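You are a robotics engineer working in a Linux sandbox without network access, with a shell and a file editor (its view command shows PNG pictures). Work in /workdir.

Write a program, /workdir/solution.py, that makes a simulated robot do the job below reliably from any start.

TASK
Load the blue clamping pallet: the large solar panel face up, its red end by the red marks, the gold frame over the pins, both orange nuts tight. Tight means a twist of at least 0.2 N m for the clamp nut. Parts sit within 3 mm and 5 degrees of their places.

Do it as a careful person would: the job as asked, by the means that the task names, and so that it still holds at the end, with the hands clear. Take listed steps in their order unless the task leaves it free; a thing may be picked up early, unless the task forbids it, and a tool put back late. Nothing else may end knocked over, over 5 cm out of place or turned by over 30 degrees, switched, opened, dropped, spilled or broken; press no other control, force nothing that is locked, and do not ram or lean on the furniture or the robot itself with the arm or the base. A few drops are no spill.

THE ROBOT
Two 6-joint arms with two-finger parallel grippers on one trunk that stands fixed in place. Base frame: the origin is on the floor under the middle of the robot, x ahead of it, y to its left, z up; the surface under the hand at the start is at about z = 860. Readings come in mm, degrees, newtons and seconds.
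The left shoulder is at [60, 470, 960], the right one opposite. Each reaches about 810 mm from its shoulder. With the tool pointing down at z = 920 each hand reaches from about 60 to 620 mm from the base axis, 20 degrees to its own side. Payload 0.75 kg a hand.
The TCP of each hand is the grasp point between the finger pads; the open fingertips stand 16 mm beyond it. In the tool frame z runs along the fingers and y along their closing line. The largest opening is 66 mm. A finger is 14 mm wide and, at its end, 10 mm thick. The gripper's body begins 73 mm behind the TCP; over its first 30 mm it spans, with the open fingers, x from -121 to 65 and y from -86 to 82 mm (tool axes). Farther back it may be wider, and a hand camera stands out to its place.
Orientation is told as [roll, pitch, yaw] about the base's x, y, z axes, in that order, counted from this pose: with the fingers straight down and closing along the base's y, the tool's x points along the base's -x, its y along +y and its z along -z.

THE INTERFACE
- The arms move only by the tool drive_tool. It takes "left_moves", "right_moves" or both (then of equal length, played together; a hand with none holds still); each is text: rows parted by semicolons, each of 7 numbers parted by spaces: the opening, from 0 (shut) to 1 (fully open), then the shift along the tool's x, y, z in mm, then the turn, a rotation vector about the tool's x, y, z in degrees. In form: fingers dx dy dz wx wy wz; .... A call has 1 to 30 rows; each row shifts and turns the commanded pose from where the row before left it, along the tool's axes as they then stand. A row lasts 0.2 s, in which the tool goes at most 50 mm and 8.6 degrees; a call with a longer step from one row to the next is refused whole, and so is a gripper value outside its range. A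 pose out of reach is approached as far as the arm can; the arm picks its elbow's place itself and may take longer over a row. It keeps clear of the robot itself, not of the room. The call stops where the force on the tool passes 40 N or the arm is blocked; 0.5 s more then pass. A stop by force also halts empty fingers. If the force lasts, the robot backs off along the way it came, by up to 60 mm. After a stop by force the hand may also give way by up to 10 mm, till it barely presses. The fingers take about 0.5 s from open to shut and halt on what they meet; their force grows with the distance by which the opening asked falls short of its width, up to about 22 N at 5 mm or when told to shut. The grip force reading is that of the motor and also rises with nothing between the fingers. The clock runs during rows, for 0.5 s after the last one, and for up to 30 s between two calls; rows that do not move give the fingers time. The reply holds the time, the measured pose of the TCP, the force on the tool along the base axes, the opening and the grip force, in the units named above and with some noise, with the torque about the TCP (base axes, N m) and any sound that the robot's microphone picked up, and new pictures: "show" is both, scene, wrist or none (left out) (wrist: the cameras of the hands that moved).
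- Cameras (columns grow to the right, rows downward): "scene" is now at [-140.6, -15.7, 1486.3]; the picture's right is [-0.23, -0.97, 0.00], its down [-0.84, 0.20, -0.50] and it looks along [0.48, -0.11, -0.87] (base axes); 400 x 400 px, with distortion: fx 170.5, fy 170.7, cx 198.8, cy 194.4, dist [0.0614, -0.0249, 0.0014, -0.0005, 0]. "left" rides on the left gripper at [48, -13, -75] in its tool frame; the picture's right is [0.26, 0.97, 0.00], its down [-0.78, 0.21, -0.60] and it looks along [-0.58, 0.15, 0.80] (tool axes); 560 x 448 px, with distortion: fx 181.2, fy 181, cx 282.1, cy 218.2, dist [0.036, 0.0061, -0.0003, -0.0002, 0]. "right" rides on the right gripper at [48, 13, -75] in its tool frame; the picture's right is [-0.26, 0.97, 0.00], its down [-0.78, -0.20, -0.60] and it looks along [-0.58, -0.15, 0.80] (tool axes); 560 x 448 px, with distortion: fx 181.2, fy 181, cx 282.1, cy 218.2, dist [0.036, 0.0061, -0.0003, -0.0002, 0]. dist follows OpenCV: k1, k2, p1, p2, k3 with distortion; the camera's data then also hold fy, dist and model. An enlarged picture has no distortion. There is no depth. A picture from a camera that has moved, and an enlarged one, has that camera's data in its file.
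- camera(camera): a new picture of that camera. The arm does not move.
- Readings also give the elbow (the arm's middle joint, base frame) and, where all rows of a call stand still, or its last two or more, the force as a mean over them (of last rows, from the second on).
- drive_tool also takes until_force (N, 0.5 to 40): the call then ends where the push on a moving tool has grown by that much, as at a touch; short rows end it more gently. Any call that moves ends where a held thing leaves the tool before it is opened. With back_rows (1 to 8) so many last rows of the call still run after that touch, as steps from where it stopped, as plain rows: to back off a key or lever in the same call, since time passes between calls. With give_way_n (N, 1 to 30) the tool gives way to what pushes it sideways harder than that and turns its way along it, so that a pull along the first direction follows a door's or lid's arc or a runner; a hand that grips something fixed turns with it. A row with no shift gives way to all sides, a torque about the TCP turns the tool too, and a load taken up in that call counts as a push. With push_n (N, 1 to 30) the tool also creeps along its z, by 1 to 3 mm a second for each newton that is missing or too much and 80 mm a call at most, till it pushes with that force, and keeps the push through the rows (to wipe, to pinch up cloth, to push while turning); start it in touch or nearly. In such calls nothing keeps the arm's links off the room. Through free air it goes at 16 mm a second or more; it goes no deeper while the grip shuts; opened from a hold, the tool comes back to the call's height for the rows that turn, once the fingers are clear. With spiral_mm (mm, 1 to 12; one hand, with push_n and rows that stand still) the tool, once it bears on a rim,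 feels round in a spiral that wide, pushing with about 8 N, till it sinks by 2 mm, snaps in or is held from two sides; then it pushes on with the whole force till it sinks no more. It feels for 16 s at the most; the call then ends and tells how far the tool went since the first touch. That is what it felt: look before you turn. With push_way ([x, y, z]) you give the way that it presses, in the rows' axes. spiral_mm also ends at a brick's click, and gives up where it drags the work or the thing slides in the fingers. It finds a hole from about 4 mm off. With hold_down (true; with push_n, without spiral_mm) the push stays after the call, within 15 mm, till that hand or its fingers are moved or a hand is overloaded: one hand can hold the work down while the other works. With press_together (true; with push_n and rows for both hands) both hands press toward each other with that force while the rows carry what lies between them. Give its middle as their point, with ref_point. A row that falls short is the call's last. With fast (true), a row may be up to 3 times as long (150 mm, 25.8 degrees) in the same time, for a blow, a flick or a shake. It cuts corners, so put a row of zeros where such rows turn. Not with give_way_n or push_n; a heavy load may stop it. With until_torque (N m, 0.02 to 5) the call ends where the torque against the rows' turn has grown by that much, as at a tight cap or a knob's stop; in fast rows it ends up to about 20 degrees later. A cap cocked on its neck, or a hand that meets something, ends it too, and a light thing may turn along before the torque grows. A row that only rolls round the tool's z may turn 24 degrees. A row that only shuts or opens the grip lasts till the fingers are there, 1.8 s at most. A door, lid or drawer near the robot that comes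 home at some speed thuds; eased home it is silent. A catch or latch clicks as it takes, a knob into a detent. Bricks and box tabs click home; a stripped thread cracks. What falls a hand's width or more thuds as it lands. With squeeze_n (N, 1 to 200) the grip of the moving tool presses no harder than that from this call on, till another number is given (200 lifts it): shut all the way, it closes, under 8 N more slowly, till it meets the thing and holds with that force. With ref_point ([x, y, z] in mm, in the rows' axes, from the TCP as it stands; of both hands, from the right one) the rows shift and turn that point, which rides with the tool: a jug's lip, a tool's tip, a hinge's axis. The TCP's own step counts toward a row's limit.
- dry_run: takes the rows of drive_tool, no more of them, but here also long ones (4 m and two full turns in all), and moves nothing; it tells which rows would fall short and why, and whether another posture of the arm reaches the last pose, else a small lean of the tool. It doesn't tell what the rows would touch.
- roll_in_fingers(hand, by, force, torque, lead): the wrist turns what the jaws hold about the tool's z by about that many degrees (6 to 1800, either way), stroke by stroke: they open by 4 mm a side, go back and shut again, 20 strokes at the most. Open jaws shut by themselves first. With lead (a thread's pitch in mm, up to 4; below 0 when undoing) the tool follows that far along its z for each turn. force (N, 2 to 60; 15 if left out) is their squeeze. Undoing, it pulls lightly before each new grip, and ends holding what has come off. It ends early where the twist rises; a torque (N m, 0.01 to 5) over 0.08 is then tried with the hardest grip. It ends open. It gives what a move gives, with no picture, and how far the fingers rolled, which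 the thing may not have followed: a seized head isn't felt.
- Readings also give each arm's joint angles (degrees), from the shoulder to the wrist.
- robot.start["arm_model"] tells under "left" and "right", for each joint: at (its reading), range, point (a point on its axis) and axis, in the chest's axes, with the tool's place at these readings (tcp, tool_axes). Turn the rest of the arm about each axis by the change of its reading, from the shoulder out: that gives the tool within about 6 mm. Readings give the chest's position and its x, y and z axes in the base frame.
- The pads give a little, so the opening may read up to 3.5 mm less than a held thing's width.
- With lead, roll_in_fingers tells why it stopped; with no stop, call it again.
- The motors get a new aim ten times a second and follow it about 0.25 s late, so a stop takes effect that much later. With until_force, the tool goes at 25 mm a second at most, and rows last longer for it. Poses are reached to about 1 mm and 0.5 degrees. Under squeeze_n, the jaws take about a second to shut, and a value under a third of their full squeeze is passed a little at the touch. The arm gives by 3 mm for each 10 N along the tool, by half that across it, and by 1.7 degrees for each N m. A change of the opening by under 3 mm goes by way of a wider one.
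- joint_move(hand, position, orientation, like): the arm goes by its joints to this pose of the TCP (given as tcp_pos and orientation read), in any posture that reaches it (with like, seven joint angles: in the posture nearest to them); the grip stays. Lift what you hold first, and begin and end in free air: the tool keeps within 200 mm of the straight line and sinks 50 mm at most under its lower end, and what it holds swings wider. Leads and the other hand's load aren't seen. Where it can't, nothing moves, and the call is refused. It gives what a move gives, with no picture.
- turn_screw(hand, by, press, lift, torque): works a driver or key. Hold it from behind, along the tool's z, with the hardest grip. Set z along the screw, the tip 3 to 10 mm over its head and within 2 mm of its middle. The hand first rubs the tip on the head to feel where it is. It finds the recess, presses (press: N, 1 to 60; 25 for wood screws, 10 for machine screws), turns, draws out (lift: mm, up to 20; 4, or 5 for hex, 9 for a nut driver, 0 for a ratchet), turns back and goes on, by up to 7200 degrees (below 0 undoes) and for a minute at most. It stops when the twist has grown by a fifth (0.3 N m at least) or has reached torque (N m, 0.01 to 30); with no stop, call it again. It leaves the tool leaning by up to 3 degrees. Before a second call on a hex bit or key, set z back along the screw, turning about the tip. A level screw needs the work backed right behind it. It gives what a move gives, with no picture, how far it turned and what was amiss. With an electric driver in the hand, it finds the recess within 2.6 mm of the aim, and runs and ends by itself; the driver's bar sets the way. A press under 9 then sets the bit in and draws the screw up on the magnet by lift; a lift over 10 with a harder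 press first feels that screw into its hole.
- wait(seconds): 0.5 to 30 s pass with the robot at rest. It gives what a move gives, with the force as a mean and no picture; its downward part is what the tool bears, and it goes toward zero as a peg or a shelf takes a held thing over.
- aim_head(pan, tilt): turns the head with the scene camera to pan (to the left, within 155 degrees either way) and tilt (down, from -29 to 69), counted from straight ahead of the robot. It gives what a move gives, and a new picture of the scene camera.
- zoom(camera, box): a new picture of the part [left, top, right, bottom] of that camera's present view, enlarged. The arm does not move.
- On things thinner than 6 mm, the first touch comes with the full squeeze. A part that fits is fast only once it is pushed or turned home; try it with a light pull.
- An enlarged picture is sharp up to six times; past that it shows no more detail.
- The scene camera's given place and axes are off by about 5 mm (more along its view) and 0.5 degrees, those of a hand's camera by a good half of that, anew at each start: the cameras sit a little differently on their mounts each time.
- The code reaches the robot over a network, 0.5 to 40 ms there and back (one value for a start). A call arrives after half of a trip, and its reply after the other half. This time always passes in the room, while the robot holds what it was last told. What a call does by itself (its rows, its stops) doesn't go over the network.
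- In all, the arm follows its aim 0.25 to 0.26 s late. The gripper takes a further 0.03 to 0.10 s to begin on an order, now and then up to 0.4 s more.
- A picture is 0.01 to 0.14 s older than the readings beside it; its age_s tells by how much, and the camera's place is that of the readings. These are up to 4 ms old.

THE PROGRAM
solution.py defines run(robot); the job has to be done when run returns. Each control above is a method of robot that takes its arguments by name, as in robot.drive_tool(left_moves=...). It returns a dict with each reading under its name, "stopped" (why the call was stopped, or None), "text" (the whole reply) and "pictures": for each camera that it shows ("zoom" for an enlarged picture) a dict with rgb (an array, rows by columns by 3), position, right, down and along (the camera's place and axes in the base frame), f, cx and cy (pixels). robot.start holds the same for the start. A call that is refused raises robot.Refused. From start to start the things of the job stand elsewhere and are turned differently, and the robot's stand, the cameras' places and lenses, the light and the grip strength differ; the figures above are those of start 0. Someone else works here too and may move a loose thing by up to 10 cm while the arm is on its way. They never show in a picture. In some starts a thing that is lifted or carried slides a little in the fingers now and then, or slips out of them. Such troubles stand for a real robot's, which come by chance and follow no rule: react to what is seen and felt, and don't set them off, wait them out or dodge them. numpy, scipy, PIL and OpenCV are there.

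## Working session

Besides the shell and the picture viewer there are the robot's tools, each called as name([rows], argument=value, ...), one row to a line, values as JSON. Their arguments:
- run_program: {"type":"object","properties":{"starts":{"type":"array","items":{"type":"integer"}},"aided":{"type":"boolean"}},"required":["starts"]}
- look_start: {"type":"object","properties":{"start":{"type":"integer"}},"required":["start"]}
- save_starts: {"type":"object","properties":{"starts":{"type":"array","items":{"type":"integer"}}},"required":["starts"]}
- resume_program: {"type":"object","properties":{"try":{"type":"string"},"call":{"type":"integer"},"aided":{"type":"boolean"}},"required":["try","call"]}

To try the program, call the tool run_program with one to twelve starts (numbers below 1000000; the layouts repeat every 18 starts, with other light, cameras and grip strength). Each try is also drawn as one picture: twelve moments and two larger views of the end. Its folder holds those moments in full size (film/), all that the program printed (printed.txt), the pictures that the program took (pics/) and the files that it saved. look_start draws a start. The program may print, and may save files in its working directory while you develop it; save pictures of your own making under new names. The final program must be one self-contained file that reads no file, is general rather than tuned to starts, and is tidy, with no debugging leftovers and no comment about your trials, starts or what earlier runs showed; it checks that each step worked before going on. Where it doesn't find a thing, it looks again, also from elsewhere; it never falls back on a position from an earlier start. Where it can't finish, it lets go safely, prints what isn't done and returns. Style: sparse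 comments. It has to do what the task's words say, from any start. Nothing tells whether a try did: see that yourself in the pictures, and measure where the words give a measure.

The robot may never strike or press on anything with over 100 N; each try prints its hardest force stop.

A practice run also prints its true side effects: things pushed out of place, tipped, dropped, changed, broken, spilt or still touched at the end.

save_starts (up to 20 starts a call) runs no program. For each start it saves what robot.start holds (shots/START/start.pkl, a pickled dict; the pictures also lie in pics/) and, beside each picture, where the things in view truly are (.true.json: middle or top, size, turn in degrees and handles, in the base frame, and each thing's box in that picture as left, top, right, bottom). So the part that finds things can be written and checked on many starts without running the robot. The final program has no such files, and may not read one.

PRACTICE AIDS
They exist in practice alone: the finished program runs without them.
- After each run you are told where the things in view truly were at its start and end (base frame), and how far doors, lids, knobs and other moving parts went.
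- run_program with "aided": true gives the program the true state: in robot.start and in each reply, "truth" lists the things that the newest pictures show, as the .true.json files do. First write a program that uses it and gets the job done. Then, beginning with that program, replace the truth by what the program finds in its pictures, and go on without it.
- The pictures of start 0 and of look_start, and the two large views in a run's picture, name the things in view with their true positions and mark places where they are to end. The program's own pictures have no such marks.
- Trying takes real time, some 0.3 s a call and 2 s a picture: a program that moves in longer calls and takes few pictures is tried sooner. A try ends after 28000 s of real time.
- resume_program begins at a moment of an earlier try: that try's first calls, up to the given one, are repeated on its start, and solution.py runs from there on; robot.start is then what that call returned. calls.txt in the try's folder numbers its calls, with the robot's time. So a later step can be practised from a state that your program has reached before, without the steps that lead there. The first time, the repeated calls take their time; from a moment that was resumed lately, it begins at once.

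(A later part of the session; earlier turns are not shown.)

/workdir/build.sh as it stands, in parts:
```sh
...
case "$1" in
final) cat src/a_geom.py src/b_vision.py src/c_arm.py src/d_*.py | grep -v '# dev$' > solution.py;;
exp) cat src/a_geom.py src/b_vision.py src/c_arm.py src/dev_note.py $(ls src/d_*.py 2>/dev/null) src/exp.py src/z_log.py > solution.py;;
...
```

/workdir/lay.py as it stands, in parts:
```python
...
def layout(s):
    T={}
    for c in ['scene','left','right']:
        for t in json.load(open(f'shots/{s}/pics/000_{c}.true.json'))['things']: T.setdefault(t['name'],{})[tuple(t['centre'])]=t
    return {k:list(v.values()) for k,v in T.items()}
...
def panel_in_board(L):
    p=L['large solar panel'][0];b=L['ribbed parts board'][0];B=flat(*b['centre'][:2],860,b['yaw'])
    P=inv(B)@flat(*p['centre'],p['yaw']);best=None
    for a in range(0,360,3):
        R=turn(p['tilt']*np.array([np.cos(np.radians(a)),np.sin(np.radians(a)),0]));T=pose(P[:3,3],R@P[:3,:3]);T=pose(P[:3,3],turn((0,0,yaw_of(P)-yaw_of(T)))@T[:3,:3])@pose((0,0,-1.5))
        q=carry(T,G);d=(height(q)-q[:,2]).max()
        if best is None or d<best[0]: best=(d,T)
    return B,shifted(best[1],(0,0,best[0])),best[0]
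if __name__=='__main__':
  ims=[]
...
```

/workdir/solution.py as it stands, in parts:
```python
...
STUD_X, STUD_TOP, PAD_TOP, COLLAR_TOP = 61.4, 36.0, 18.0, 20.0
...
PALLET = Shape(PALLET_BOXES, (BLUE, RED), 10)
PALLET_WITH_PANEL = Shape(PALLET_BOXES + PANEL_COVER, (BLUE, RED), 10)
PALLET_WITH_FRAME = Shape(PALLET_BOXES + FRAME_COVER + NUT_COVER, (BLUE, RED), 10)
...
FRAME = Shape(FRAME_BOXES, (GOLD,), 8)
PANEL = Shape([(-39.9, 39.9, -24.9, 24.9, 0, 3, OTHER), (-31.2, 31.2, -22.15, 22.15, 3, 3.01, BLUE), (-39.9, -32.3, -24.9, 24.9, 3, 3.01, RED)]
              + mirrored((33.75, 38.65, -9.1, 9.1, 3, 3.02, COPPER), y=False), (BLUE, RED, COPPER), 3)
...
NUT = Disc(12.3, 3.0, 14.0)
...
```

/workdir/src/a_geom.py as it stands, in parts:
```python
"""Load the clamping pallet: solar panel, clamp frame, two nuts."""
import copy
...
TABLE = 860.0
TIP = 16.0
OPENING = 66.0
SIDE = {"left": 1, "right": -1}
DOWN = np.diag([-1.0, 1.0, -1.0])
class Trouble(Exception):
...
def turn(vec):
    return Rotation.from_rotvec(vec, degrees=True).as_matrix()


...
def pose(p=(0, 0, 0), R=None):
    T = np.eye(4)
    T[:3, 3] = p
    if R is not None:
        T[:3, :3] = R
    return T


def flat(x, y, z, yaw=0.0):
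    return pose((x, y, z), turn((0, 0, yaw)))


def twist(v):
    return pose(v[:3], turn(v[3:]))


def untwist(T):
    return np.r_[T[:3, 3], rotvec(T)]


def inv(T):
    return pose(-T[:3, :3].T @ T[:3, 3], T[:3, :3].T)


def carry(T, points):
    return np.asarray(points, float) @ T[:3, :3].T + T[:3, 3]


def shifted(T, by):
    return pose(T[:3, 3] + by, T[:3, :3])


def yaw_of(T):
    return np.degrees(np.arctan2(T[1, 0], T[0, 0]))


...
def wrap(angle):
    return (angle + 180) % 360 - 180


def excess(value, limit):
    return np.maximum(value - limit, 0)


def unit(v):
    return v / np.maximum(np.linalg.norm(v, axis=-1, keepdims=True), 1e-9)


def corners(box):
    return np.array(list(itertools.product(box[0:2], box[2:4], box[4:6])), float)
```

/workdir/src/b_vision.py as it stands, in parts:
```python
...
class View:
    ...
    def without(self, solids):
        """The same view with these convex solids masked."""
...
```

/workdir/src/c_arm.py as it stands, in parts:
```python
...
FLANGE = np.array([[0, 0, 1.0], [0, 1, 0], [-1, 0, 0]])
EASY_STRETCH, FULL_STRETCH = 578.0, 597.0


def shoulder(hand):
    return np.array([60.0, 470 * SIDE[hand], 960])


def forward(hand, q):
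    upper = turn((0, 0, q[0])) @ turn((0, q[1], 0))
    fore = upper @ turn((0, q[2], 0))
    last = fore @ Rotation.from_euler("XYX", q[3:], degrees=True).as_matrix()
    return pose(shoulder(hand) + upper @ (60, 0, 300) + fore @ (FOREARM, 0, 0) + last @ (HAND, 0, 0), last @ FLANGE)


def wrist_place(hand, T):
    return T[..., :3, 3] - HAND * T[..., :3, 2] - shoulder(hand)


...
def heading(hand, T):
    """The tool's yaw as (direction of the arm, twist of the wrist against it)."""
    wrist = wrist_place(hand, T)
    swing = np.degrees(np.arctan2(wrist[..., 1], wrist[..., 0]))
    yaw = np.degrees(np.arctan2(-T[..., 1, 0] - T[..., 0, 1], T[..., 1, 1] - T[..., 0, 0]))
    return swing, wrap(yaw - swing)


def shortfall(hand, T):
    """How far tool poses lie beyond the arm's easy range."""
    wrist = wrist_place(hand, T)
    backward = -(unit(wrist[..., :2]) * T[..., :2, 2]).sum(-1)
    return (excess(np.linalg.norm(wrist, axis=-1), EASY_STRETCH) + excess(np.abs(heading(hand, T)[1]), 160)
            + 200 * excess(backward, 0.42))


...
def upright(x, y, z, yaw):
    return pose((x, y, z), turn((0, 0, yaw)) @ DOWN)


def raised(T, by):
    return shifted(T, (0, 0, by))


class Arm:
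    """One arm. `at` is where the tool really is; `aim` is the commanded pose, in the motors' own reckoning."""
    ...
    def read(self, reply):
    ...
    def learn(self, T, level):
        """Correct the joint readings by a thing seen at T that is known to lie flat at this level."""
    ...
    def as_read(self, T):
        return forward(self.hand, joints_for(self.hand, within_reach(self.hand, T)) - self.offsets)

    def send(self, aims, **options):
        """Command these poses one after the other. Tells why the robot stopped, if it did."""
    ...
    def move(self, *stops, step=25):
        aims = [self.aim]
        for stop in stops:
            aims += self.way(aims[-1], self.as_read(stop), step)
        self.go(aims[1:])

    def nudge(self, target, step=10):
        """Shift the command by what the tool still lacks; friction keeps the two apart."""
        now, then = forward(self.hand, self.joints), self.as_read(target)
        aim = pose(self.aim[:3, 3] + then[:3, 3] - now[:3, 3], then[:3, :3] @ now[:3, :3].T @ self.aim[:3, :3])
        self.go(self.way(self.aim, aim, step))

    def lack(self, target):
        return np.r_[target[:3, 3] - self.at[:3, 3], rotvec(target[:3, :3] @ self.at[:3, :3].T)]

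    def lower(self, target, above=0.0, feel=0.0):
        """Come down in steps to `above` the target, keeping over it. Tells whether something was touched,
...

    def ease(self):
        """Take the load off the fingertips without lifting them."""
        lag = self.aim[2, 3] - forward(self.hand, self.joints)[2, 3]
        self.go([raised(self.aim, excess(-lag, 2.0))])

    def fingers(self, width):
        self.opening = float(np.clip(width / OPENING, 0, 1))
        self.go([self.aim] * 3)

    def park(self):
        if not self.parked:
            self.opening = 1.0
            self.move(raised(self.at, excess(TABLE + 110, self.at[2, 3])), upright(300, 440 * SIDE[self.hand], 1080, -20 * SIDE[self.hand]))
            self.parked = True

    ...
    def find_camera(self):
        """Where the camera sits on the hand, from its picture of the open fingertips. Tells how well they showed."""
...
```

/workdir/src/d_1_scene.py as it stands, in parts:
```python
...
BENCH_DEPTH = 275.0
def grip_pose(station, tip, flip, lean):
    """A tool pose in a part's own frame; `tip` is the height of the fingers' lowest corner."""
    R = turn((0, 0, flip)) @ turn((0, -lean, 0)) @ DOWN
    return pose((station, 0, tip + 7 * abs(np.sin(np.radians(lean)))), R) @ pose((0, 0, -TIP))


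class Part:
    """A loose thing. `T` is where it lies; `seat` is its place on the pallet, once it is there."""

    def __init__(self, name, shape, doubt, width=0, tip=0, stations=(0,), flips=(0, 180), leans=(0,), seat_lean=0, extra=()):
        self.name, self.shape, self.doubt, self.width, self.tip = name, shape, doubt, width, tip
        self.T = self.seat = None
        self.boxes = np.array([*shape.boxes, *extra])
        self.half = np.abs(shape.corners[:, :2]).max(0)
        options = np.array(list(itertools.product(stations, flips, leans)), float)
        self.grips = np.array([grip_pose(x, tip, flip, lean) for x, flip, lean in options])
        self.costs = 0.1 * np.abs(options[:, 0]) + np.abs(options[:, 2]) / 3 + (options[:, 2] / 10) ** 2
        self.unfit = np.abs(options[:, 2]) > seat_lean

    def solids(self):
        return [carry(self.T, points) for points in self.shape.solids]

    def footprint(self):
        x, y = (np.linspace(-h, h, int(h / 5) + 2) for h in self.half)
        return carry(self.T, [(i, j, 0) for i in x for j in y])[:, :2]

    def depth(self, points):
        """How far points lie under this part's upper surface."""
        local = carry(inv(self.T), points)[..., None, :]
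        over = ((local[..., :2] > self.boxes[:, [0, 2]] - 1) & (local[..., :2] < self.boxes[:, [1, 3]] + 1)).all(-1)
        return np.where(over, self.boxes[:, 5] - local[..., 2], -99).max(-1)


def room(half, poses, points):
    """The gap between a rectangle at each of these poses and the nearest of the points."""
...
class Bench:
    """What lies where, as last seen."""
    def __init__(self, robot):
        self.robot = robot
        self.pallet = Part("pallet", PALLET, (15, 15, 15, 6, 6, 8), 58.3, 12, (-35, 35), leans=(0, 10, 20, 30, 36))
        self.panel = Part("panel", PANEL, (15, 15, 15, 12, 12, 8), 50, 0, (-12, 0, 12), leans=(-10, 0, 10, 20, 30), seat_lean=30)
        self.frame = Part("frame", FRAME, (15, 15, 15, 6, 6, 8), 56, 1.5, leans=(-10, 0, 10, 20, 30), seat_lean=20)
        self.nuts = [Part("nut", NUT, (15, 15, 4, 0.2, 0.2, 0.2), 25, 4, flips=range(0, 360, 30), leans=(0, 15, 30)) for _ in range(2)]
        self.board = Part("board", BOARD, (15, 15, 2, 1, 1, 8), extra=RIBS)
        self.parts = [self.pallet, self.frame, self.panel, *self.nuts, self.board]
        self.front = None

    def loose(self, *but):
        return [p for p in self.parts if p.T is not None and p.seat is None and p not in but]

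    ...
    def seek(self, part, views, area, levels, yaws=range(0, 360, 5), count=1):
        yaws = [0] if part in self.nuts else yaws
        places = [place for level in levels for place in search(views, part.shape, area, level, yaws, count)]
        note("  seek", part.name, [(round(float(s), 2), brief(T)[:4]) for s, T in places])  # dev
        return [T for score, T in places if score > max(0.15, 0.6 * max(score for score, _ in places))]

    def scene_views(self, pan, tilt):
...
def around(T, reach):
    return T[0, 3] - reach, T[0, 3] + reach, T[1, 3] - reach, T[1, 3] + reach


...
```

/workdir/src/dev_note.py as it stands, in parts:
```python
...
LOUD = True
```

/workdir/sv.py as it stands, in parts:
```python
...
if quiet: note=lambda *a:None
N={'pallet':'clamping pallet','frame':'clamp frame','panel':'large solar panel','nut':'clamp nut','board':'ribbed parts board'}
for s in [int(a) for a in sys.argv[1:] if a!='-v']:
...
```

```bash
cd /workdir && python3 - <<'E'
s=open('src/a_geom.py').read()
s=s.replace('''def twist(v):''','''def flats(places):
    """Poses on the table from an array of (x, y, yaw)."""
    T = np.tile(flat(0, 0, TABLE), places.shape[:-1] + (1, 1))
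    cos, sin = np.cos(np.radians(places[..., 2])), np.sin(np.radians(places[..., 2]))
    T[..., 0, 0], T[..., 0, 1], T[..., 1, 0], T[..., 1, 1], T[..., :2, 3] = cos, -sin, sin, cos, places[..., :2]
    return T


def place_of(T):
    return np.r_[T[:2, 3], yaw_of(T)]


def twist(v):''')
s=s.replace('''def shifted(T, by):''','''def carry_all(poses, points):
    return points @ np.swapaxes(poses[..., :3, :3], -1, -2) + poses[..., None, :3, 3]


def shifted(T, by):''')
open('src/a_geom.py','w').write(s)

s=open('src/c_arm.py').read()
s=s.replace('''def shortfall(hand, T):
    """How far tool poses lie beyond the arm's easy range."""
    wrist = wrist_place(hand, T)
    backward = -(unit(wrist[..., :2]) * T[..., :2, 2]).sum(-1)
    return (excess(np.linalg.norm(wrist, axis=-1), EASY_STRETCH) + excess(np.abs(heading(hand, T)[1]), 160)
            + 200 * excess(backward, 0.42))
''','''def overreach(hand, T):
    """How far tool poses lie beyond the arm's easy range; below zero within it."""
    wrist = wrist_place(hand, T)
    backward = -(unit(wrist[..., :2]) * T[..., :2, 2]).sum(-1)
    return np.max([np.linalg.norm(wrist, axis=-1) - EASY_STRETCH, 2 * (np.abs(heading(hand, T)[1]) - 160), 200 * (backward - 0.42)], 0)
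''')
s=s.replace("EASY_STRETCH, FULL_STRETCH = 578.0, 597.0\n","EASY_STRETCH, FULL_STRETCH = 578.0, 597.0\nSAG, CLEAR = 4.0, TABLE + 56\n")
s=s.replace('''            aims += self.way(aims[-1], self.as_read(stop), step)
        self.go(aims[1:])
''','''            aims += self.way(aims[-1], self.as_read(raised(stop, SAG)), step)
        self.go(aims[1:])

    def above(self, T):
        """The pose, raised till the fingers and what they hold pass over all that lies on the bench."""
        points = corners((-7, 7, -43, 43, TIP, TIP))
        if self.held:
            points = np.vstack([points, carry(self.held_at, self.held.shape.corners)])
        return raised(T, excess(CLEAR, carry(T, points)[:, 2].min()))

    def rise(self):
        self.move(self.above(self.at), step=12)

    def hover(self, T):
        self.move(self.above(self.at), self.above(T), step=15 if self.held else 25)
''')
s=s.replace('''    def ease(self):
        """Take the load off the fingertips without lifting them."""
        lag = self.aim[2, 3] - forward(self.hand, self.joints)[2, 3]
        self.go([raised(self.aim, excess(-lag, 2.0))])
''','''    def lag(self):
        return self.aim[2, 3] - forward(self.hand, self.joints)[2, 3]

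    def bear(self, lag):
        """Set the command so far over the tool: below zero it presses, at SAG it floats."""
        self.go([raised(self.aim, lag - self.lag())])

    def ease(self):
        """Take the load off the fingertips without lifting them."""
        self.bear(max(self.lag(), -2.0))

    def roll(self, by, step=20, **options):
        n = int(abs(by) / step) + 1
        return self.send([self.aim @ pose(R=turn((0, 0, by * k / n))) for k in range(1, n + 1)], **options)
''')
open('src/c_arm.py','w').write(s)

s=open('src/d_1_scene.py').read()
a=s.index('class Part:');b=s.index('    def solids(self):')
s=s[:a]+'''class Part:
    """A loose thing. `T` is where it lies; `seat` is its place on the pallet, once it is there.

    A grip is `width` wide and puts the fingertips at the height `tip`, or at most `slack` higher. Grips farther from
    the middle or more leaning than `seating` allows serve only to move the thing about."""

    def __init__(self, name, shape, doubt, width=0, opening=OPENING, tip=0, slack=3, stations=(0,), flips=(0, 180), leans=(0,),
                 seating=(0, 0), dragged=False, extra=()):
        self.name, self.shape, self.doubt, self.dragged = name, shape, doubt, dragged
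        self.width, self.opening, self.tip, self.slack = width, opening, tip, slack
        self.T = self.seat = None
        self.boxes = np.array([*shape.boxes, *extra])
        self.half = np.abs(shape.corners[:, :2]).max(0)
        options = np.array(list(itertools.product(stations, flips, leans)), float)
        self.grips = np.array([grip_pose(x, tip, flip, lean) for x, flip, lean in options])
        self.costs = 0.1 * np.abs(options[:, 0]) + np.abs(options[:, 2]) / 3 + (options[:, 2] / 10) ** 2
        self.unfit = (np.abs(options[:, ::2]) > seating).any(1)

'''+s[b:]
a=s.index('        self.pallet = Part(');b=s.index('        self.board = Part(')
s=s[:a]+'''        self.pallet = Part("pallet", PALLET, (15, 15, 15, 6, 6, 8), 58.3, tip=12, stations=(-35, 35), leans=(0, 10, 20, 30, 36), dragged=True)
        self.panel = Part("panel", PANEL, (15, 15, 15, 12, 12, 8), 50, 59, slack=1, stations=(-26, -12, 0, 12, 26),
                          leans=(-10, 0, 10, 20, 30), seating=(12, 30))
        self.frame = Part("frame", FRAME, (15, 15, 15, 6, 6, 8), 56, tip=1.5, stations=(-55, 0, 55), leans=(-10, 0, 10, 20, 30, 36),
                          seating=(0, 20), dragged=True)
        self.nuts = [Part("nut", NUT, (15, 15, 4, 0.2, 0.2, 0.2), 25, 38, tip=4, flips=range(0, 360, 30), leans=(0, 15, 30)) for _ in range(2)]
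'''+s[b:]
open('src/d_1_scene.py','w').write(s)
E
cat > src/d_2_plan.py <<'E'


# ---------------------------------------------------------------- choosing grips and moves

BARRED = 1000.0
SPARE = 12.0
BODY = corners((-121, 65, -86, 86, -73, -73))[::2]


def bar(over):
    return np.where(over > 0, BARRED + 10 * over, 0)


class Planner:
    """Costs come as arrays over (..., hand, grip); BARRED or more means that it cannot be done."""

    def __init__(self, bench):
        self.bench = bench

    def strain(self, tools, spare=0.0):
        """The cost of tool poses, by the arm's reach and by the room under the gripper's body."""
        body = carry_all(tools, BODY)
        floor = TABLE + np.interp(body[..., 0] - self.bench.front, (270, 280, 310, 320), (38, 66, 66, 88))
        overs = [np.maximum(overreach(hand, tools) + spare, 2 * (floor - body[..., 2]).max(-1)) for hand in SIDE]
        return np.stack([bar(over) + 0.2 * excess(over, -25) for over in overs], -2)

    def taking(self, part):
        """The cost of gripping a part where it lies, with the things round it in the fingers' way."""
        lowest = carry(part.T, part.shape.corners)[:, 2].min() - TABLE
        tools = raised(part.T, -lowest if lowest < 2.5 else 0) @ part.grips
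        across = np.linspace(part.width / 2 + 2, part.opening / 2 + 10, 6)
        tips = carry_all(tools, np.array([(x, y, TIP) for x in (-7, 0, 7) for y in (*across, *-across)]))
        others = [p for p in self.bench.parts if p.T is not None and p is not part and (p.seat is None or part is not self.bench.pallet)]
        rise = np.max([TABLE - tips[..., 2]] + [p.depth(tips) for p in others], (0, 2))
        return self.strain(tools) + bar(rise - part.slack) + 4 * np.clip(rise, -1, 3) + 4 + part.costs

    def loading(self, part, seat, pallet=None, lies=None):
        """The cost of bringing a part to its seat with one grip; `pallet` or `lies` are poses to suppose."""
        take = self.taking(part) if lies is None else self.strain(lies[:, None] @ part.grips, SPARE) + part.costs
        seats = (self.bench.pallet.T if pallet is None else pallet) @ seat
        put = self.strain(seats[..., None, :, :] @ part.grips[~part.unfit], 0 if pallet is None else SPARE)
        cost = np.full(np.broadcast_shapes(take.shape[:-1], put.shape[:-1]) + take.shape[-1:], np.inf)
        cost[..., ~part.unfit] = take[..., ~part.unfit] + (put.min(-1, keepdims=True) if part in self.bench.nuts else put)
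        return cost

    def turning(self, seat, pallet=None):
        """The cost, for each hand, of standing upright over a stud."""
        nut = self.bench.nuts[0]
        seats = (self.bench.pallet.T if pallet is None else pallet) @ seat
        return self.strain(seats[..., None, :, :] @ nut.grips[~nut.unfit], 0 if pallet is None else SPARE).min(-1)

    def gap(self, part, places):
        """The free room round a part at these places."""
        bench, poses = self.bench, flats(places.reshape(-1, 3))
        middle = np.abs(poses[:, 0, 3] - bench.front - BENCH_DEPTH / 2)
        gap = BENCH_DEPTH / 2 - middle - np.abs(poses[:, 0, :2]) @ part.half
        for other in bench.loose(part):
            near = np.linalg.norm(poses[:, :2, 3] - other.T[:2, 3], axis=1) < np.hypot(*part.half) + np.hypot(*other.half) + 40
            if near.any():
                gap[near] = np.minimum(gap[near], room(part.half, poses[near], other.footprint()))
        return gap.reshape(places.shape[:-1])

    def free_places(self, part, turns, dragged):
        """Places that the part can be brought to, each with a cost for its distance and its lack of room."""
        start, front = place_of(part.T), self.bench.front
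        xs, ys = np.arange(front + 25, front + BENCH_DEPTH, 10), np.arange(min(start[1], -120) - 30, 400, 10)
        goals = np.array(list(itertools.product(xs, ys, start[2] + np.array(turns))))
        margin = 14 if dragged else 22
        goals = goals[self.gap(part, goals) > margin]
        if dragged:
            least = min(margin, self.gap(part, start) - 2)
            for t in np.arange(1, 10) / 10:
                goals = goals[self.gap(part, start + (goals - start) * t) > least]
        travel = 0.03 * np.linalg.norm(goals - start, axis=1)
        return goals, travel + 0.3 * excess(40, self.gap(part, goals))

    def best_move(self, part, outlook):
        """The move of a part after which `outlook` of its pose is lowest: (cost, hand, grip, place)."""
        dragged = part.dragged and part.T[2, 3] < TABLE + 5
        goals, cost = self.free_places(part, [0] if part in self.bench.nuts else range(-90, 91, 15), dragged)
        tools = flats(goals)[:, None] @ part.grips
        grips = self.taking(part) + self.strain(tools, SPARE / 2)
        for k, hand in enumerate(SIDE):
            spin = sum(heading(hand, tools)) - sum(heading(hand, part.T @ part.grips))
            grips[:, k] += BARRED * (dragged & (np.abs(spin - goals[:, 2:] + yaw_of(part.T)) > 90))
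        able = grips.min((1, 2), initial=np.inf) < BARRED
        if not able.any():
            return np.inf, None, None, None
        goals, grips = goals[able], grips[able]
        total = grips + (cost[able] + outlook(flats(goals)))[:, None, None]
        goal, hand, grip = np.unravel_index(np.where(grips < BARRED, total, np.inf).argmin(), total.shape)
        return total[goal, hand, grip], list(SIDE)[hand], grip, goals[goal]

    def best_slide(self, part):
        """The nearest place on the bare table for a part that lies where no grip fits."""
        goals, cost = self.free_places(part, [0], False)
        if not len(goals):
            raise Trouble("there is no room for the %s" % part.name)
        reach = self.strain(flats(goals)[:, None] @ part.grips, SPARE).min((1, 2))
        return goals[(5 * cost + reach).argmin()]


def cheapest(cost):
    return cost.min((-2, -1))
E
cat > src/d_3_job.py <<'E'


# ---------------------------------------------------------------- the job

PANEL_SEAT, FRAME_SEAT = flat(0, 0, PAD_TOP), flat(0, 0, PAD_TOP + 3)
STUD_SEATS = [flat(STUD_X, 0, STUD_TOP, 180), flat(-STUD_X, 0, STUD_TOP)]
FIRM = (3, 3, 1, 0.5, 0.5, 2)


class Job:
    def __init__(self, robot):
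        self.arms = {hand: Arm(robot, hand) for hand in SIDE}
        self.bench = Bench(robot)
        self.plan = Planner(self.bench)
        self.arm = self.home = self.origin = None
        self.surveyed = self.inspected = False

    # -------- seeing

    def calibrate(self):
        for arm in self.arms.values():
            arm.park()
            found = [arm.find_camera()]
            for yaw in (-60, 20):
                if found[-1][0] < 0.85:
                    arm.move(upright(330, 330 * SIDE[arm.hand], 1010, yaw * SIDE[arm.hand]))
                    found.append(arm.find_camera())
            arm.mount = max(found, key=lambda f: f[0])[1]
            arm.park()

    def survey(self):
        for arm in self.arms.values():
            arm.park()
        self.arm, self.inspected = None, False
        for pan, tilt in ((0, 50), (-15, 56), (15, 44)):
            missing = [part for part in self.bench.survey(self.bench.scene_views(pan, tilt)) if part is not self.bench.board]
            if not missing:
                self.surveyed = True
                return
        raise Trouble("the %s cannot be found" % missing[0].name)

    def picture(self, *parts, margin=0.0):
        arm = self.arm
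        if arm.held:
            self.bench.put(arm.held, arm.at @ arm.held_at)
        points = np.vstack([carry(part.T, part.shape.corners) for part in parts])
        return arm.view(np.vstack([points + (x, y, 0) for x in (-margin, margin) for y in (-margin, margin)]))

    def see(self, part, view=None, reach=0.0, doubt=None):
        """Measure a part with the working hand's camera, searching within `reach` of where it was."""
        arm, bench = self.arm, self.bench
        view = view or self.picture(part, margin=0.6 * reach)
        if arm.held not in (None, part):
            view = view.without(arm.held.solids())
        guesses = [part.T]
        if reach:
            places = bench.seek(part, [view], around(part.T, reach), [part.T[2, 3]], yaw_of(part.T) + np.arange(-16, 17, 4))
            guesses += [pose(T[:3, 3], turn((0, 0, yaw_of(T) - yaw_of(part.T))) @ part.T[:3, :3]) for T in places]
        fit = bench.fit(part, [view], guesses, doubt)
        if fit is None:
            raise Trouble("the %s is not where it was" % part.name)
        lies_flat = part.dragged and not arm.held and not doubt and fit.share > 0.7 and part.T[2, 3] < TABLE + 5
        bench.put(part, arm.learn(fit.T, TABLE) if lies_flat else fit.T)
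        if part is arm.held:
            arm.held_at = inv(arm.at) @ part.T

    def face(self, part):
        """Bring the camera to where it shows the whole part."""
        way = unit(part.T[:2, 3] - shoulder(self.arm.hand)[:2])
        self.arm.opening = 1.0
        self.arm.hover(upright(*(part.T[:2, 3] - 70 * way), TABLE + 110, np.degrees(np.arctan2(way[1], way[0]))))

    def use(self, hand):
        """Make this arm the working one: the other goes aside, and this one takes its bearings on the pallet."""
        if self.arm is not self.arms[hand]:
            if self.arm:
                self.arm.park()
            self.arm = self.arms[hand]
            self.face(self.bench.pallet)
            self.see(self.bench.pallet, reach=45)
            self.see(self.bench.pallet)
        return self.arm

    def inspect_panel(self):
        """Measure how the panel lies on the board: the room for the fingers depends on it."""
        panel, board = self.bench.panel, self.bench.board
        self.use("right" if panel.T[1, 3] < 40 else "left")
        self.face(panel)
        self.see(panel, reach=40)
        self.see(panel)
        if board.T is not None and np.linalg.norm(board.T[:2, 3] - panel.T[:2, 3]) < 170:
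            view = self.picture(board, margin=20).without(panel.solids())
            guesses = self.bench.seek(board, [view], around(board.T, 35), [TABLE], yaw_of(board.T) + np.arange(-8, 9, 2))
            fit = self.bench.fit(board, [view], guesses)
            board.T = fit.T if fit else board.T
        self.inspected = True

    # -------- handling

    def take(self, part, hand, k):
        """Close the fingers on a part with its k-th grip."""
        arm, grip = self.use(hand), part.grips[k]
        note("TAKE", part.name, hand, k, untwist(grip @ pose((0, 0, TIP), DOWN)))  # dev
        part.costs[k] += 5
        arm.opening = part.opening / OPENING
        arm.hover(part.T @ grip)
        self.see(part, reach=35)
        if overreach(hand, part.T @ grip) > FULL_STRETCH - EASY_STRETCH or self.plan.taking(part)[list(SIDE).index(hand), k] > BARRED + 200:
            raise Trouble("the %s needs another grip" % part.name)
        for above in (28, 14):
            if arm.lower(part.T @ grip, above):
                raise Trouble("the fingers met something over the %s" % part.name)
            self.see(part)
        thin = part is self.bench.panel
        arm.lower(part.T @ grip, -4 if thin else 0, 8 if thin else 3)
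        note("  down", arm.lack(part.T @ grip), arm.force, arm.lag())  # dev
        if -arm.lack(part.T @ grip)[2] > part.slack + 1.5:
            raise Trouble("the fingers did not get down beside the %s" % part.name)
        arm.ease()
        arm.fingers(0)
        note("  shut", arm.width, arm.force, arm.lack(part.T @ grip))  # dev
        self.check_grip(part)
        arm.held, arm.held_at, self.origin = part, inv(arm.at) @ part.T, part.T
        self.see(part, reach=8)
        part.costs[k] -= 5

    def check_grip(self, part):
        if not -4.5 < self.arm.width - part.width < 2.5:
            raise Trouble("the %s is not held" % part.name)

    def lift(self):
        arm = self.arm
        arm.rise()
        self.check_grip(arm.held)
        self.see(arm.held)
        note("  held", untwist(inv(arm.held_at) @ pose((0, 0, TIP), DOWN)))  # dev

    def release(self):
        arm, part = self.arm, self.arm.held
        arm.ease()
        self.bench.put(part, arm.at @ arm.held_at)
        arm.held = None
        arm.fingers(part.opening)
        arm.rise()

    def set_down(self, T):
        arm = self.arm
        target = T @ inv(arm.held_at)
        arm.hover(target)
        arm.lower(target, -3, 8)
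        self.release()

    def shift(self, part, hand, k, goal):
        """Bring a part to another place on the table; heavy ones slide there."""
        note("SHIFT", part.name, hand, k, place_of(part.T), goal)  # dev
        planned, dragged = yaw_of(part.T), part.dragged and part.T[2, 3] < TABLE + 5
        self.take(part, hand, k)
        arm = self.arm
        if dragged:
            start, self.origin = place_of(part.T), None
            start[2] = planned + wrap(start[2] - planned)
            if part is self.bench.pallet and self.home is None:
                self.home = start
            stops = flats(np.linspace(start, goal, 9)) @ inv(flats(start)) @ arm.at
            arm.move(*stops[1:], step=8)
            arm.nudge(stops[-1])
            self.check_grip(part)
            self.release()
        else:
            self.lift()
            self.set_down(flats(goal))
        self.see(part, reach=20)

    def slide(self, part):
        """Draw a flat part out onto the bare table under the shut fingertips."""
        arm, goal = self.arm, self.plan.best_slide(part)
        note("SLIDE", place_of(part.T), goal)  # dev
        touch = flat(0, 0, 3 + TIP)

        def target():
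            return pose((part.T @ touch)[:3, 3], upright(0, 0, 0, heading(arm.hand, part.T @ pose(R=DOWN))[0])[:3, :3])

        arm.hover(target())
        self.see(part, reach=20)
        arm.fingers(0)
        if not arm.lower(target(), -5, 10):
            raise Trouble("the %s was not felt" % part.name)
        way = goal[:2] - part.T[:2, 3]
        steps = int(np.linalg.norm(way) / 3) + 1
        for _ in range(steps):
            arm.go([shifted(arm.aim, (*way / steps, np.clip(0.3 * (arm.force[2] - 11), -1.5, 1.5)))])
            note("   slide", arm.at[:3, 3], arm.force, arm.lag()) if LOUD else 0  # dev
        arm.rise()
        self.surveyed = False

    def align(self, seat, reach=0.0):
        """Measure the held part and the pallet in one picture. Tells the tool's goal and how far the part is off its seat."""
        arm, pallet = self.arm, self.bench.pallet
        self.check_grip(arm.held)
        view = self.picture(pallet, arm.held, margin=0.5 * reach)
        self.see(arm.held, self.picture(arm.held) if arm.held in self.bench.nuts else view)
        self.see(pallet, view, reach, (15, 15, 2, 1, 1, 8) if reach else FIRM)
        off = untwist(inv(pallet.T @ seat) @ arm.held.T)
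        note("  off", off, arm.force, arm.lag())  # dev
        return pallet.T @ seat @ inv(arm.held_at), off

    def insert(self, seat, entry, play, depth):
        """Lower the held part into its seat. It enters `entry` above it and must come within `depth` of it."""
        arm = self.arm
        arm.hover(self.bench.pallet.T @ seat @ inv(arm.held_at))
        target, off = self.align(seat, 25)
        if overreach(arm.hand, target) > FULL_STRETCH - EASY_STRETCH:
            raise Trouble("the pallet is out of reach")
        for above in (entry + 13, entry + 5):
            arm.lower(target, above)
            target, off = self.align(seat)
        for _ in range(6):
            arm.lower(target, -4, entry + 8)
            target, off = self.align(seat)
            if off[2] < depth and np.abs(off[:2]).max() < play:
                return
            arm.move(raised(arm.at, 7), step=5)
            target, off = self.align(seat)
        raise Trouble("the %s does not go into its place" % arm.held.name)

    def off_seat(self, part, seat):
        """How far a part that was let go on the pallet is off its seat."""
        pallet = self.bench.pallet
        view = self.picture(pallet)
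        self.see(part, self.picture(part) if part in self.bench.nuts else view)
        self.see(pallet, view.without(part.solids()), doubt=FIRM)
        off = untwist(inv(pallet.T @ seat) @ part.T)
        note("  SEATED", part.name, off)  # dev
        return off

    def place_panel(self):
        bench = self.bench
        self.insert(PANEL_SEAT, 2, 1.3, 1.2)
        self.release()
        off = self.off_seat(bench.panel, PANEL_SEAT)
        if np.abs(off[:2]).max() > 1.6 or np.abs(off[3:5]).max() > 1.3 or off[2] > 1.6:
            raise Trouble("the panel is not down in its nest")
        bench.panel.seat, bench.pallet.shape = PANEL_SEAT, PALLET_WITH_PANEL

    def place_frame(self):
        bench = self.bench
        self.insert(FRAME_SEAT, 15, 2.5, 3)
        self.release()
        off = self.off_seat(bench.frame, FRAME_SEAT)
        if np.abs(off[:3]).max() > 2.5 or np.abs(off[3:]).max() > 2.5:
            raise Trouble("the frame is not down over the pins")
        bench.frame.seat, bench.pallet.shape = FRAME_SEAT, PALLET_WITH_FRAME

    # -------- the order of the work

    def pending(self):
        """Pairs of a part and a seat that remain to be joined."""
        bench = self.bench
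        studs = [seat for seat in STUD_SEATS if not any(nut.seat is not None and nut.seat[0, 3] == seat[0, 3] for nut in bench.nuts)]
        nuts = sorted((nut for nut in bench.nuts if nut.seat is None), key=lambda nut: np.linalg.norm(nut.T[:2, 3] - bench.pallet.T[:2, 3]))
        return [(part, seat) for part, seat in ((bench.panel, PANEL_SEAT), (bench.frame, FRAME_SEAT)) if part.seat is None] + list(zip(nuts, studs))

    def load(self, part, seat, later):
        """Load a part if one grip reaches both it and its seat, else move the pallet or the part to make that so."""
        plan, pallet = self.plan, self.bench.pallet
        cost = plan.loading(part, seat)
        if cost.min() < BARRED:
            hand, k = np.unravel_index(cost.argmin(), cost.shape)
            self.take(part, list(SIDE)[hand], k)
            self.lift()
            return True

        def ahead(poses=None):
            return 0.03 * sum(cheapest(plan.loading(*pair, poses)) for pair in later)

        moves = [(*plan.best_move(pallet, lambda poses: cheapest(plan.loading(part, seat, poses)) + ahead(poses)), pallet),
                 (*plan.best_move(part, lambda poses: cheapest(plan.loading(part, seat, lies=poses)) + ahead()), part)]
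        best, hand, k, goal, thing = min(moves, key=lambda move: move[0])
        note("PLAN", part.name, cost.min(), [m[0] for m in moves])  # dev
        if part is self.bench.panel and plan.taking(part).min() >= BARRED:
            self.slide(part)
        elif best < cost.min() + ahead():
            self.shift(thing, hand, k, goal)
        else:
            raise Trouble("the %s cannot be brought to the pallet" % part.name)
        return False

    def bring_home(self):
        """Slide the pallet back toward where it stood. Tells whether it is there."""
        def away(poses):
            turned = wrap(np.degrees(np.arctan2(poses[..., 1, 0], poses[..., 0, 0])) - self.home[2])
            return np.hypot(np.linalg.norm(poses[..., :2, 3] - self.home[:2], axis=-1), 1.5 * turned)

        pallet = self.bench.pallet
        if self.home is None or away(pallet.T) < 25:
            return True
        best, hand, k, goal = self.plan.best_move(pallet, lambda poses: 5 * away(poses))
        if hand is None or away(flats(goal)) > away(pallet.T) - 5:
            raise Trouble("the pallet cannot be brought back")
        self.shift(pallet, hand, k, goal)
        return False
E
cat > sim.py <<'E'
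# kinematic dry run of the planner on the true layouts
exec(open('lay.py').read().split("if __name__")[0])
import random
FR={0:233,1:333,2:283,3:233,4:384,5:233,6:233,7:233,8:333,9:333,10:283,11:283,12:233,13:233,14:233,15:233,16:233,17:283}
def note(*a): pass
class Dry(Job):
    def __init__(s,k,rng=None):
        L=layout(k);b=s.bench=Bench(None);s.plan=Planner(b);s.home=None;s.log=[];b.front=FR[k];s.rng=rng
        def T(t): return flat(*t['centre'][:2],TABLE,t['yaw'])
        b.pallet.T=T(L['clamping pallet'][0]);b.frame.T=T(L['clamp frame'][0])
        for n,t in zip(b.nuts,L['clamp nut']): n.T=T(t)
        if 'ribbed parts board' in L:
            B,P,d=panel_in_board(L);b.board.T=B;b.panel.T=B@P
        else: b.panel.T=T(L['large solar panel'][0])
        if rng is not None:
            off=np.r_[rng.uniform(-12,12,2),0];b.front+=off[0]
            for p in b.parts:
                if p.T is not None: p.T=shifted(p.T,off)
            p=[b.pallet,b.frame,b.panel,*b.nuts][rng.integers(5)]
            for _ in range(50):
                a=rng.uniform(0,6.3);g=place_of(p.T)+np.r_[rng.uniform(30,100)*np.array([np.cos(a),np.sin(a)]),rng.uniform(-30,30)]
                if s.plan.gap(p,g)>8: p.T=flats(g);s.log.append('[moved %s %s]'%(p.name,g.round()));break
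    def g(s,part,k):
        G=part.grips[k];return '%+d/%d'%(round((G@pose((0,0,TIP)))[0,3]),round(np.degrees(np.arcsin(-G[2,0]))))
    def take(s,part,hand,k): s.log.append('%s:%s %s'%(part.name.upper(),hand[0],s.g(part,k)))
    def lift(s): pass
    def shift(s,part,hand,k,goal):
        s.log.append('%s:%s %s ->%d,%d,%+d'%(part.name,hand[0],s.g(part,k),goal[0],goal[1],goal[2]-yaw_of(part.T)))
        if part is s.bench.pallet and s.home is None: s.home=place_of(part.T)
        s.bench.put(part,flats(goal+(s.rng.uniform(-4,4,3) if s.rng is not None else 0)))
    def slide(s,part):
        g=s.plan.best_slide(part);s.log.append('slide %s'%(g-place_of(part.T)).round());part.T=flats(g)
    def go(s):
        try:
            for _ in range(16):
                todo=s.pending()
                if todo:
                    if s.load(*todo[0],todo[1:]):
                        p,seat=todo[0];p.seat=seat;s.bench.put(s.bench.pallet,s.bench.pallet.T)
                elif s.bring_home(): return True
            s.log.append('LOOP')
        except Trouble as t: s.log.append('TROUBLE %s'%t)
if __name__=='__main__':
  seeds=int(sys.argv[1])
  for k in [int(a) for a in sys.argv[2:]] or range(18):
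    for seed in range(seeds) if seeds else [None]:
        t=time.time();d=Dry(k,None if seed is None else np.random.default_rng(seed*100+k));ok=d.go()
        if seed is None or not ok: print(k,seed,round(time.time()-t),' | '.join(d.log),flush=True)
E
python3 sim.py 0
```

```text
0 None 2 panel:r +26/10 ->448,-236,-15 | PANEL:r +0/0 | pallet:r -35/0 ->338,-30,-15 | FRAME:l +0/10 | pallet:l -35/0 ->338,60,+90 | NUT:l +0/0 | NUT:l +0/0 | pallet:r -35/10 ->358,-70,-75
1 None 1 pallet:l -35/0 ->398,30,-15 | TROUBLE the panel cannot be brought to the pallet
2 None 1 panel:r +0/10 ->378,-48,+90 | TROUBLE the panel cannot be brought to the pallet
3 None 1 PANEL:r +0/0 | pallet:r -35/0 ->338,-10,-30 | FRAME:l +0/0 | pallet:l -35/0 ->358,40,+60 | NUT:l +0/0 | NUT:l +0/0 | pallet:r -35/0 ->368,-70,-30
4 None 1 PANEL:r +12/30 | pallet:r +35/36 ->489,50,-45 | FRAME:l +0/20 | pallet:l +35/10 ->489,160,+30 | NUT:l +0/0 | NUT:l +0/0 | pallet:l -35/20 ->509,40,+45 | pallet:r +35/36 ->549,0,-30
5 None 1 panel:r -26/0 ->288,-196,-15 | PANEL:r +0/10 | FRAME:l +0/0 | NUT:l +0/0 | NUT:l +0/0
6 None 0 PANEL:r +12/10 | FRAME:l +0/0 | NUT:l +0/0 | pallet:l +35/0 ->328,90,-15 | NUT:l +0/0 | pallet:l +35/0 ->338,30,+15
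7 None 1 PANEL:r +0/0 | FRAME:l +0/10 | pallet:l -35/0 ->318,80,-15 | NUT:l +0/0 | NUT:l +0/0 | pallet:l -35/0 ->328,-20,+15
8 None 1 PANEL:r +12/-10 | pallet:r +35/0 ->398,-30,+15 | FRAME:l +0/20 | pallet:l -35/10 ->448,120,-60 | NUT:l +0/0 | NUT:l +0/0 | pallet:r +35/36 ->468,-80,+45
9 None 1 pallet:r -35/36 ->428,50,+45 | TROUBLE the panel cannot be brought to the pallet
10 None 1 pallet:l -35/20 ->388,-20,+45 | PANEL:r -12/0 | FRAME:l +0/20 | pallet:l -35/10 ->408,90,+45 | NUT:l +0/0 | NUT:l +0/0 | pallet:l -35/0 ->418,20,-90
11 None 0 PANEL:r +0/20 | FRAME:l +0/0 | pallet:l -35/0 ->388,120,-15 | NUT:l +0/0 | NUT:l +0/0 | pallet:l -35/0 ->378,50,+15
12 None 0 PANEL:r +0/30 | FRAME:l +0/10 | NUT:l +0/0 | pallet:l +35/0 ->378,90,+30 | NUT:l +0/0 | pallet:l +35/0 ->408,50,-30
13 None 0 PANEL:r +0/0 | FRAME:l +0/10 | pallet:l -35/0 ->368,60,+75 | NUT:l +0/0 | NUT:l +0/0 | pallet:l -35/0 ->368,-20,-75
14 None 0 PANEL:r +0/20 | FRAME:l +0/0 | NUT:l +0/0 | pallet:l +35/0 ->368,70,-60 | NUT:l +0/0 | pallet:l +35/0 ->388,40,+60
15 None 2 slide [-32.  70.   0.] | PANEL:r +0/0 | pallet:r -35/0 ->328,0,-60 | FRAME:l +0/0 | pallet:l -35/0 ->358,50,+45 | NUT:l +0/0 | NUT:l +0/0 | pallet:r -35/10 ->398,-70,+14
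16 None 0 PANEL:l +0/20 | FRAME:l +0/0 | NUT:l +0/0 | NUT:l +0/0
17 None 1 pallet:l -35/10 ->348,10,+0 | PANEL:r +12/0 | FRAME:l +0/0 | pallet:l -35/0 ->368,120,+0 | NUT:l +0/0 | NUT:l +0/0 | pallet:l -35/10 ->428,0,+0
```

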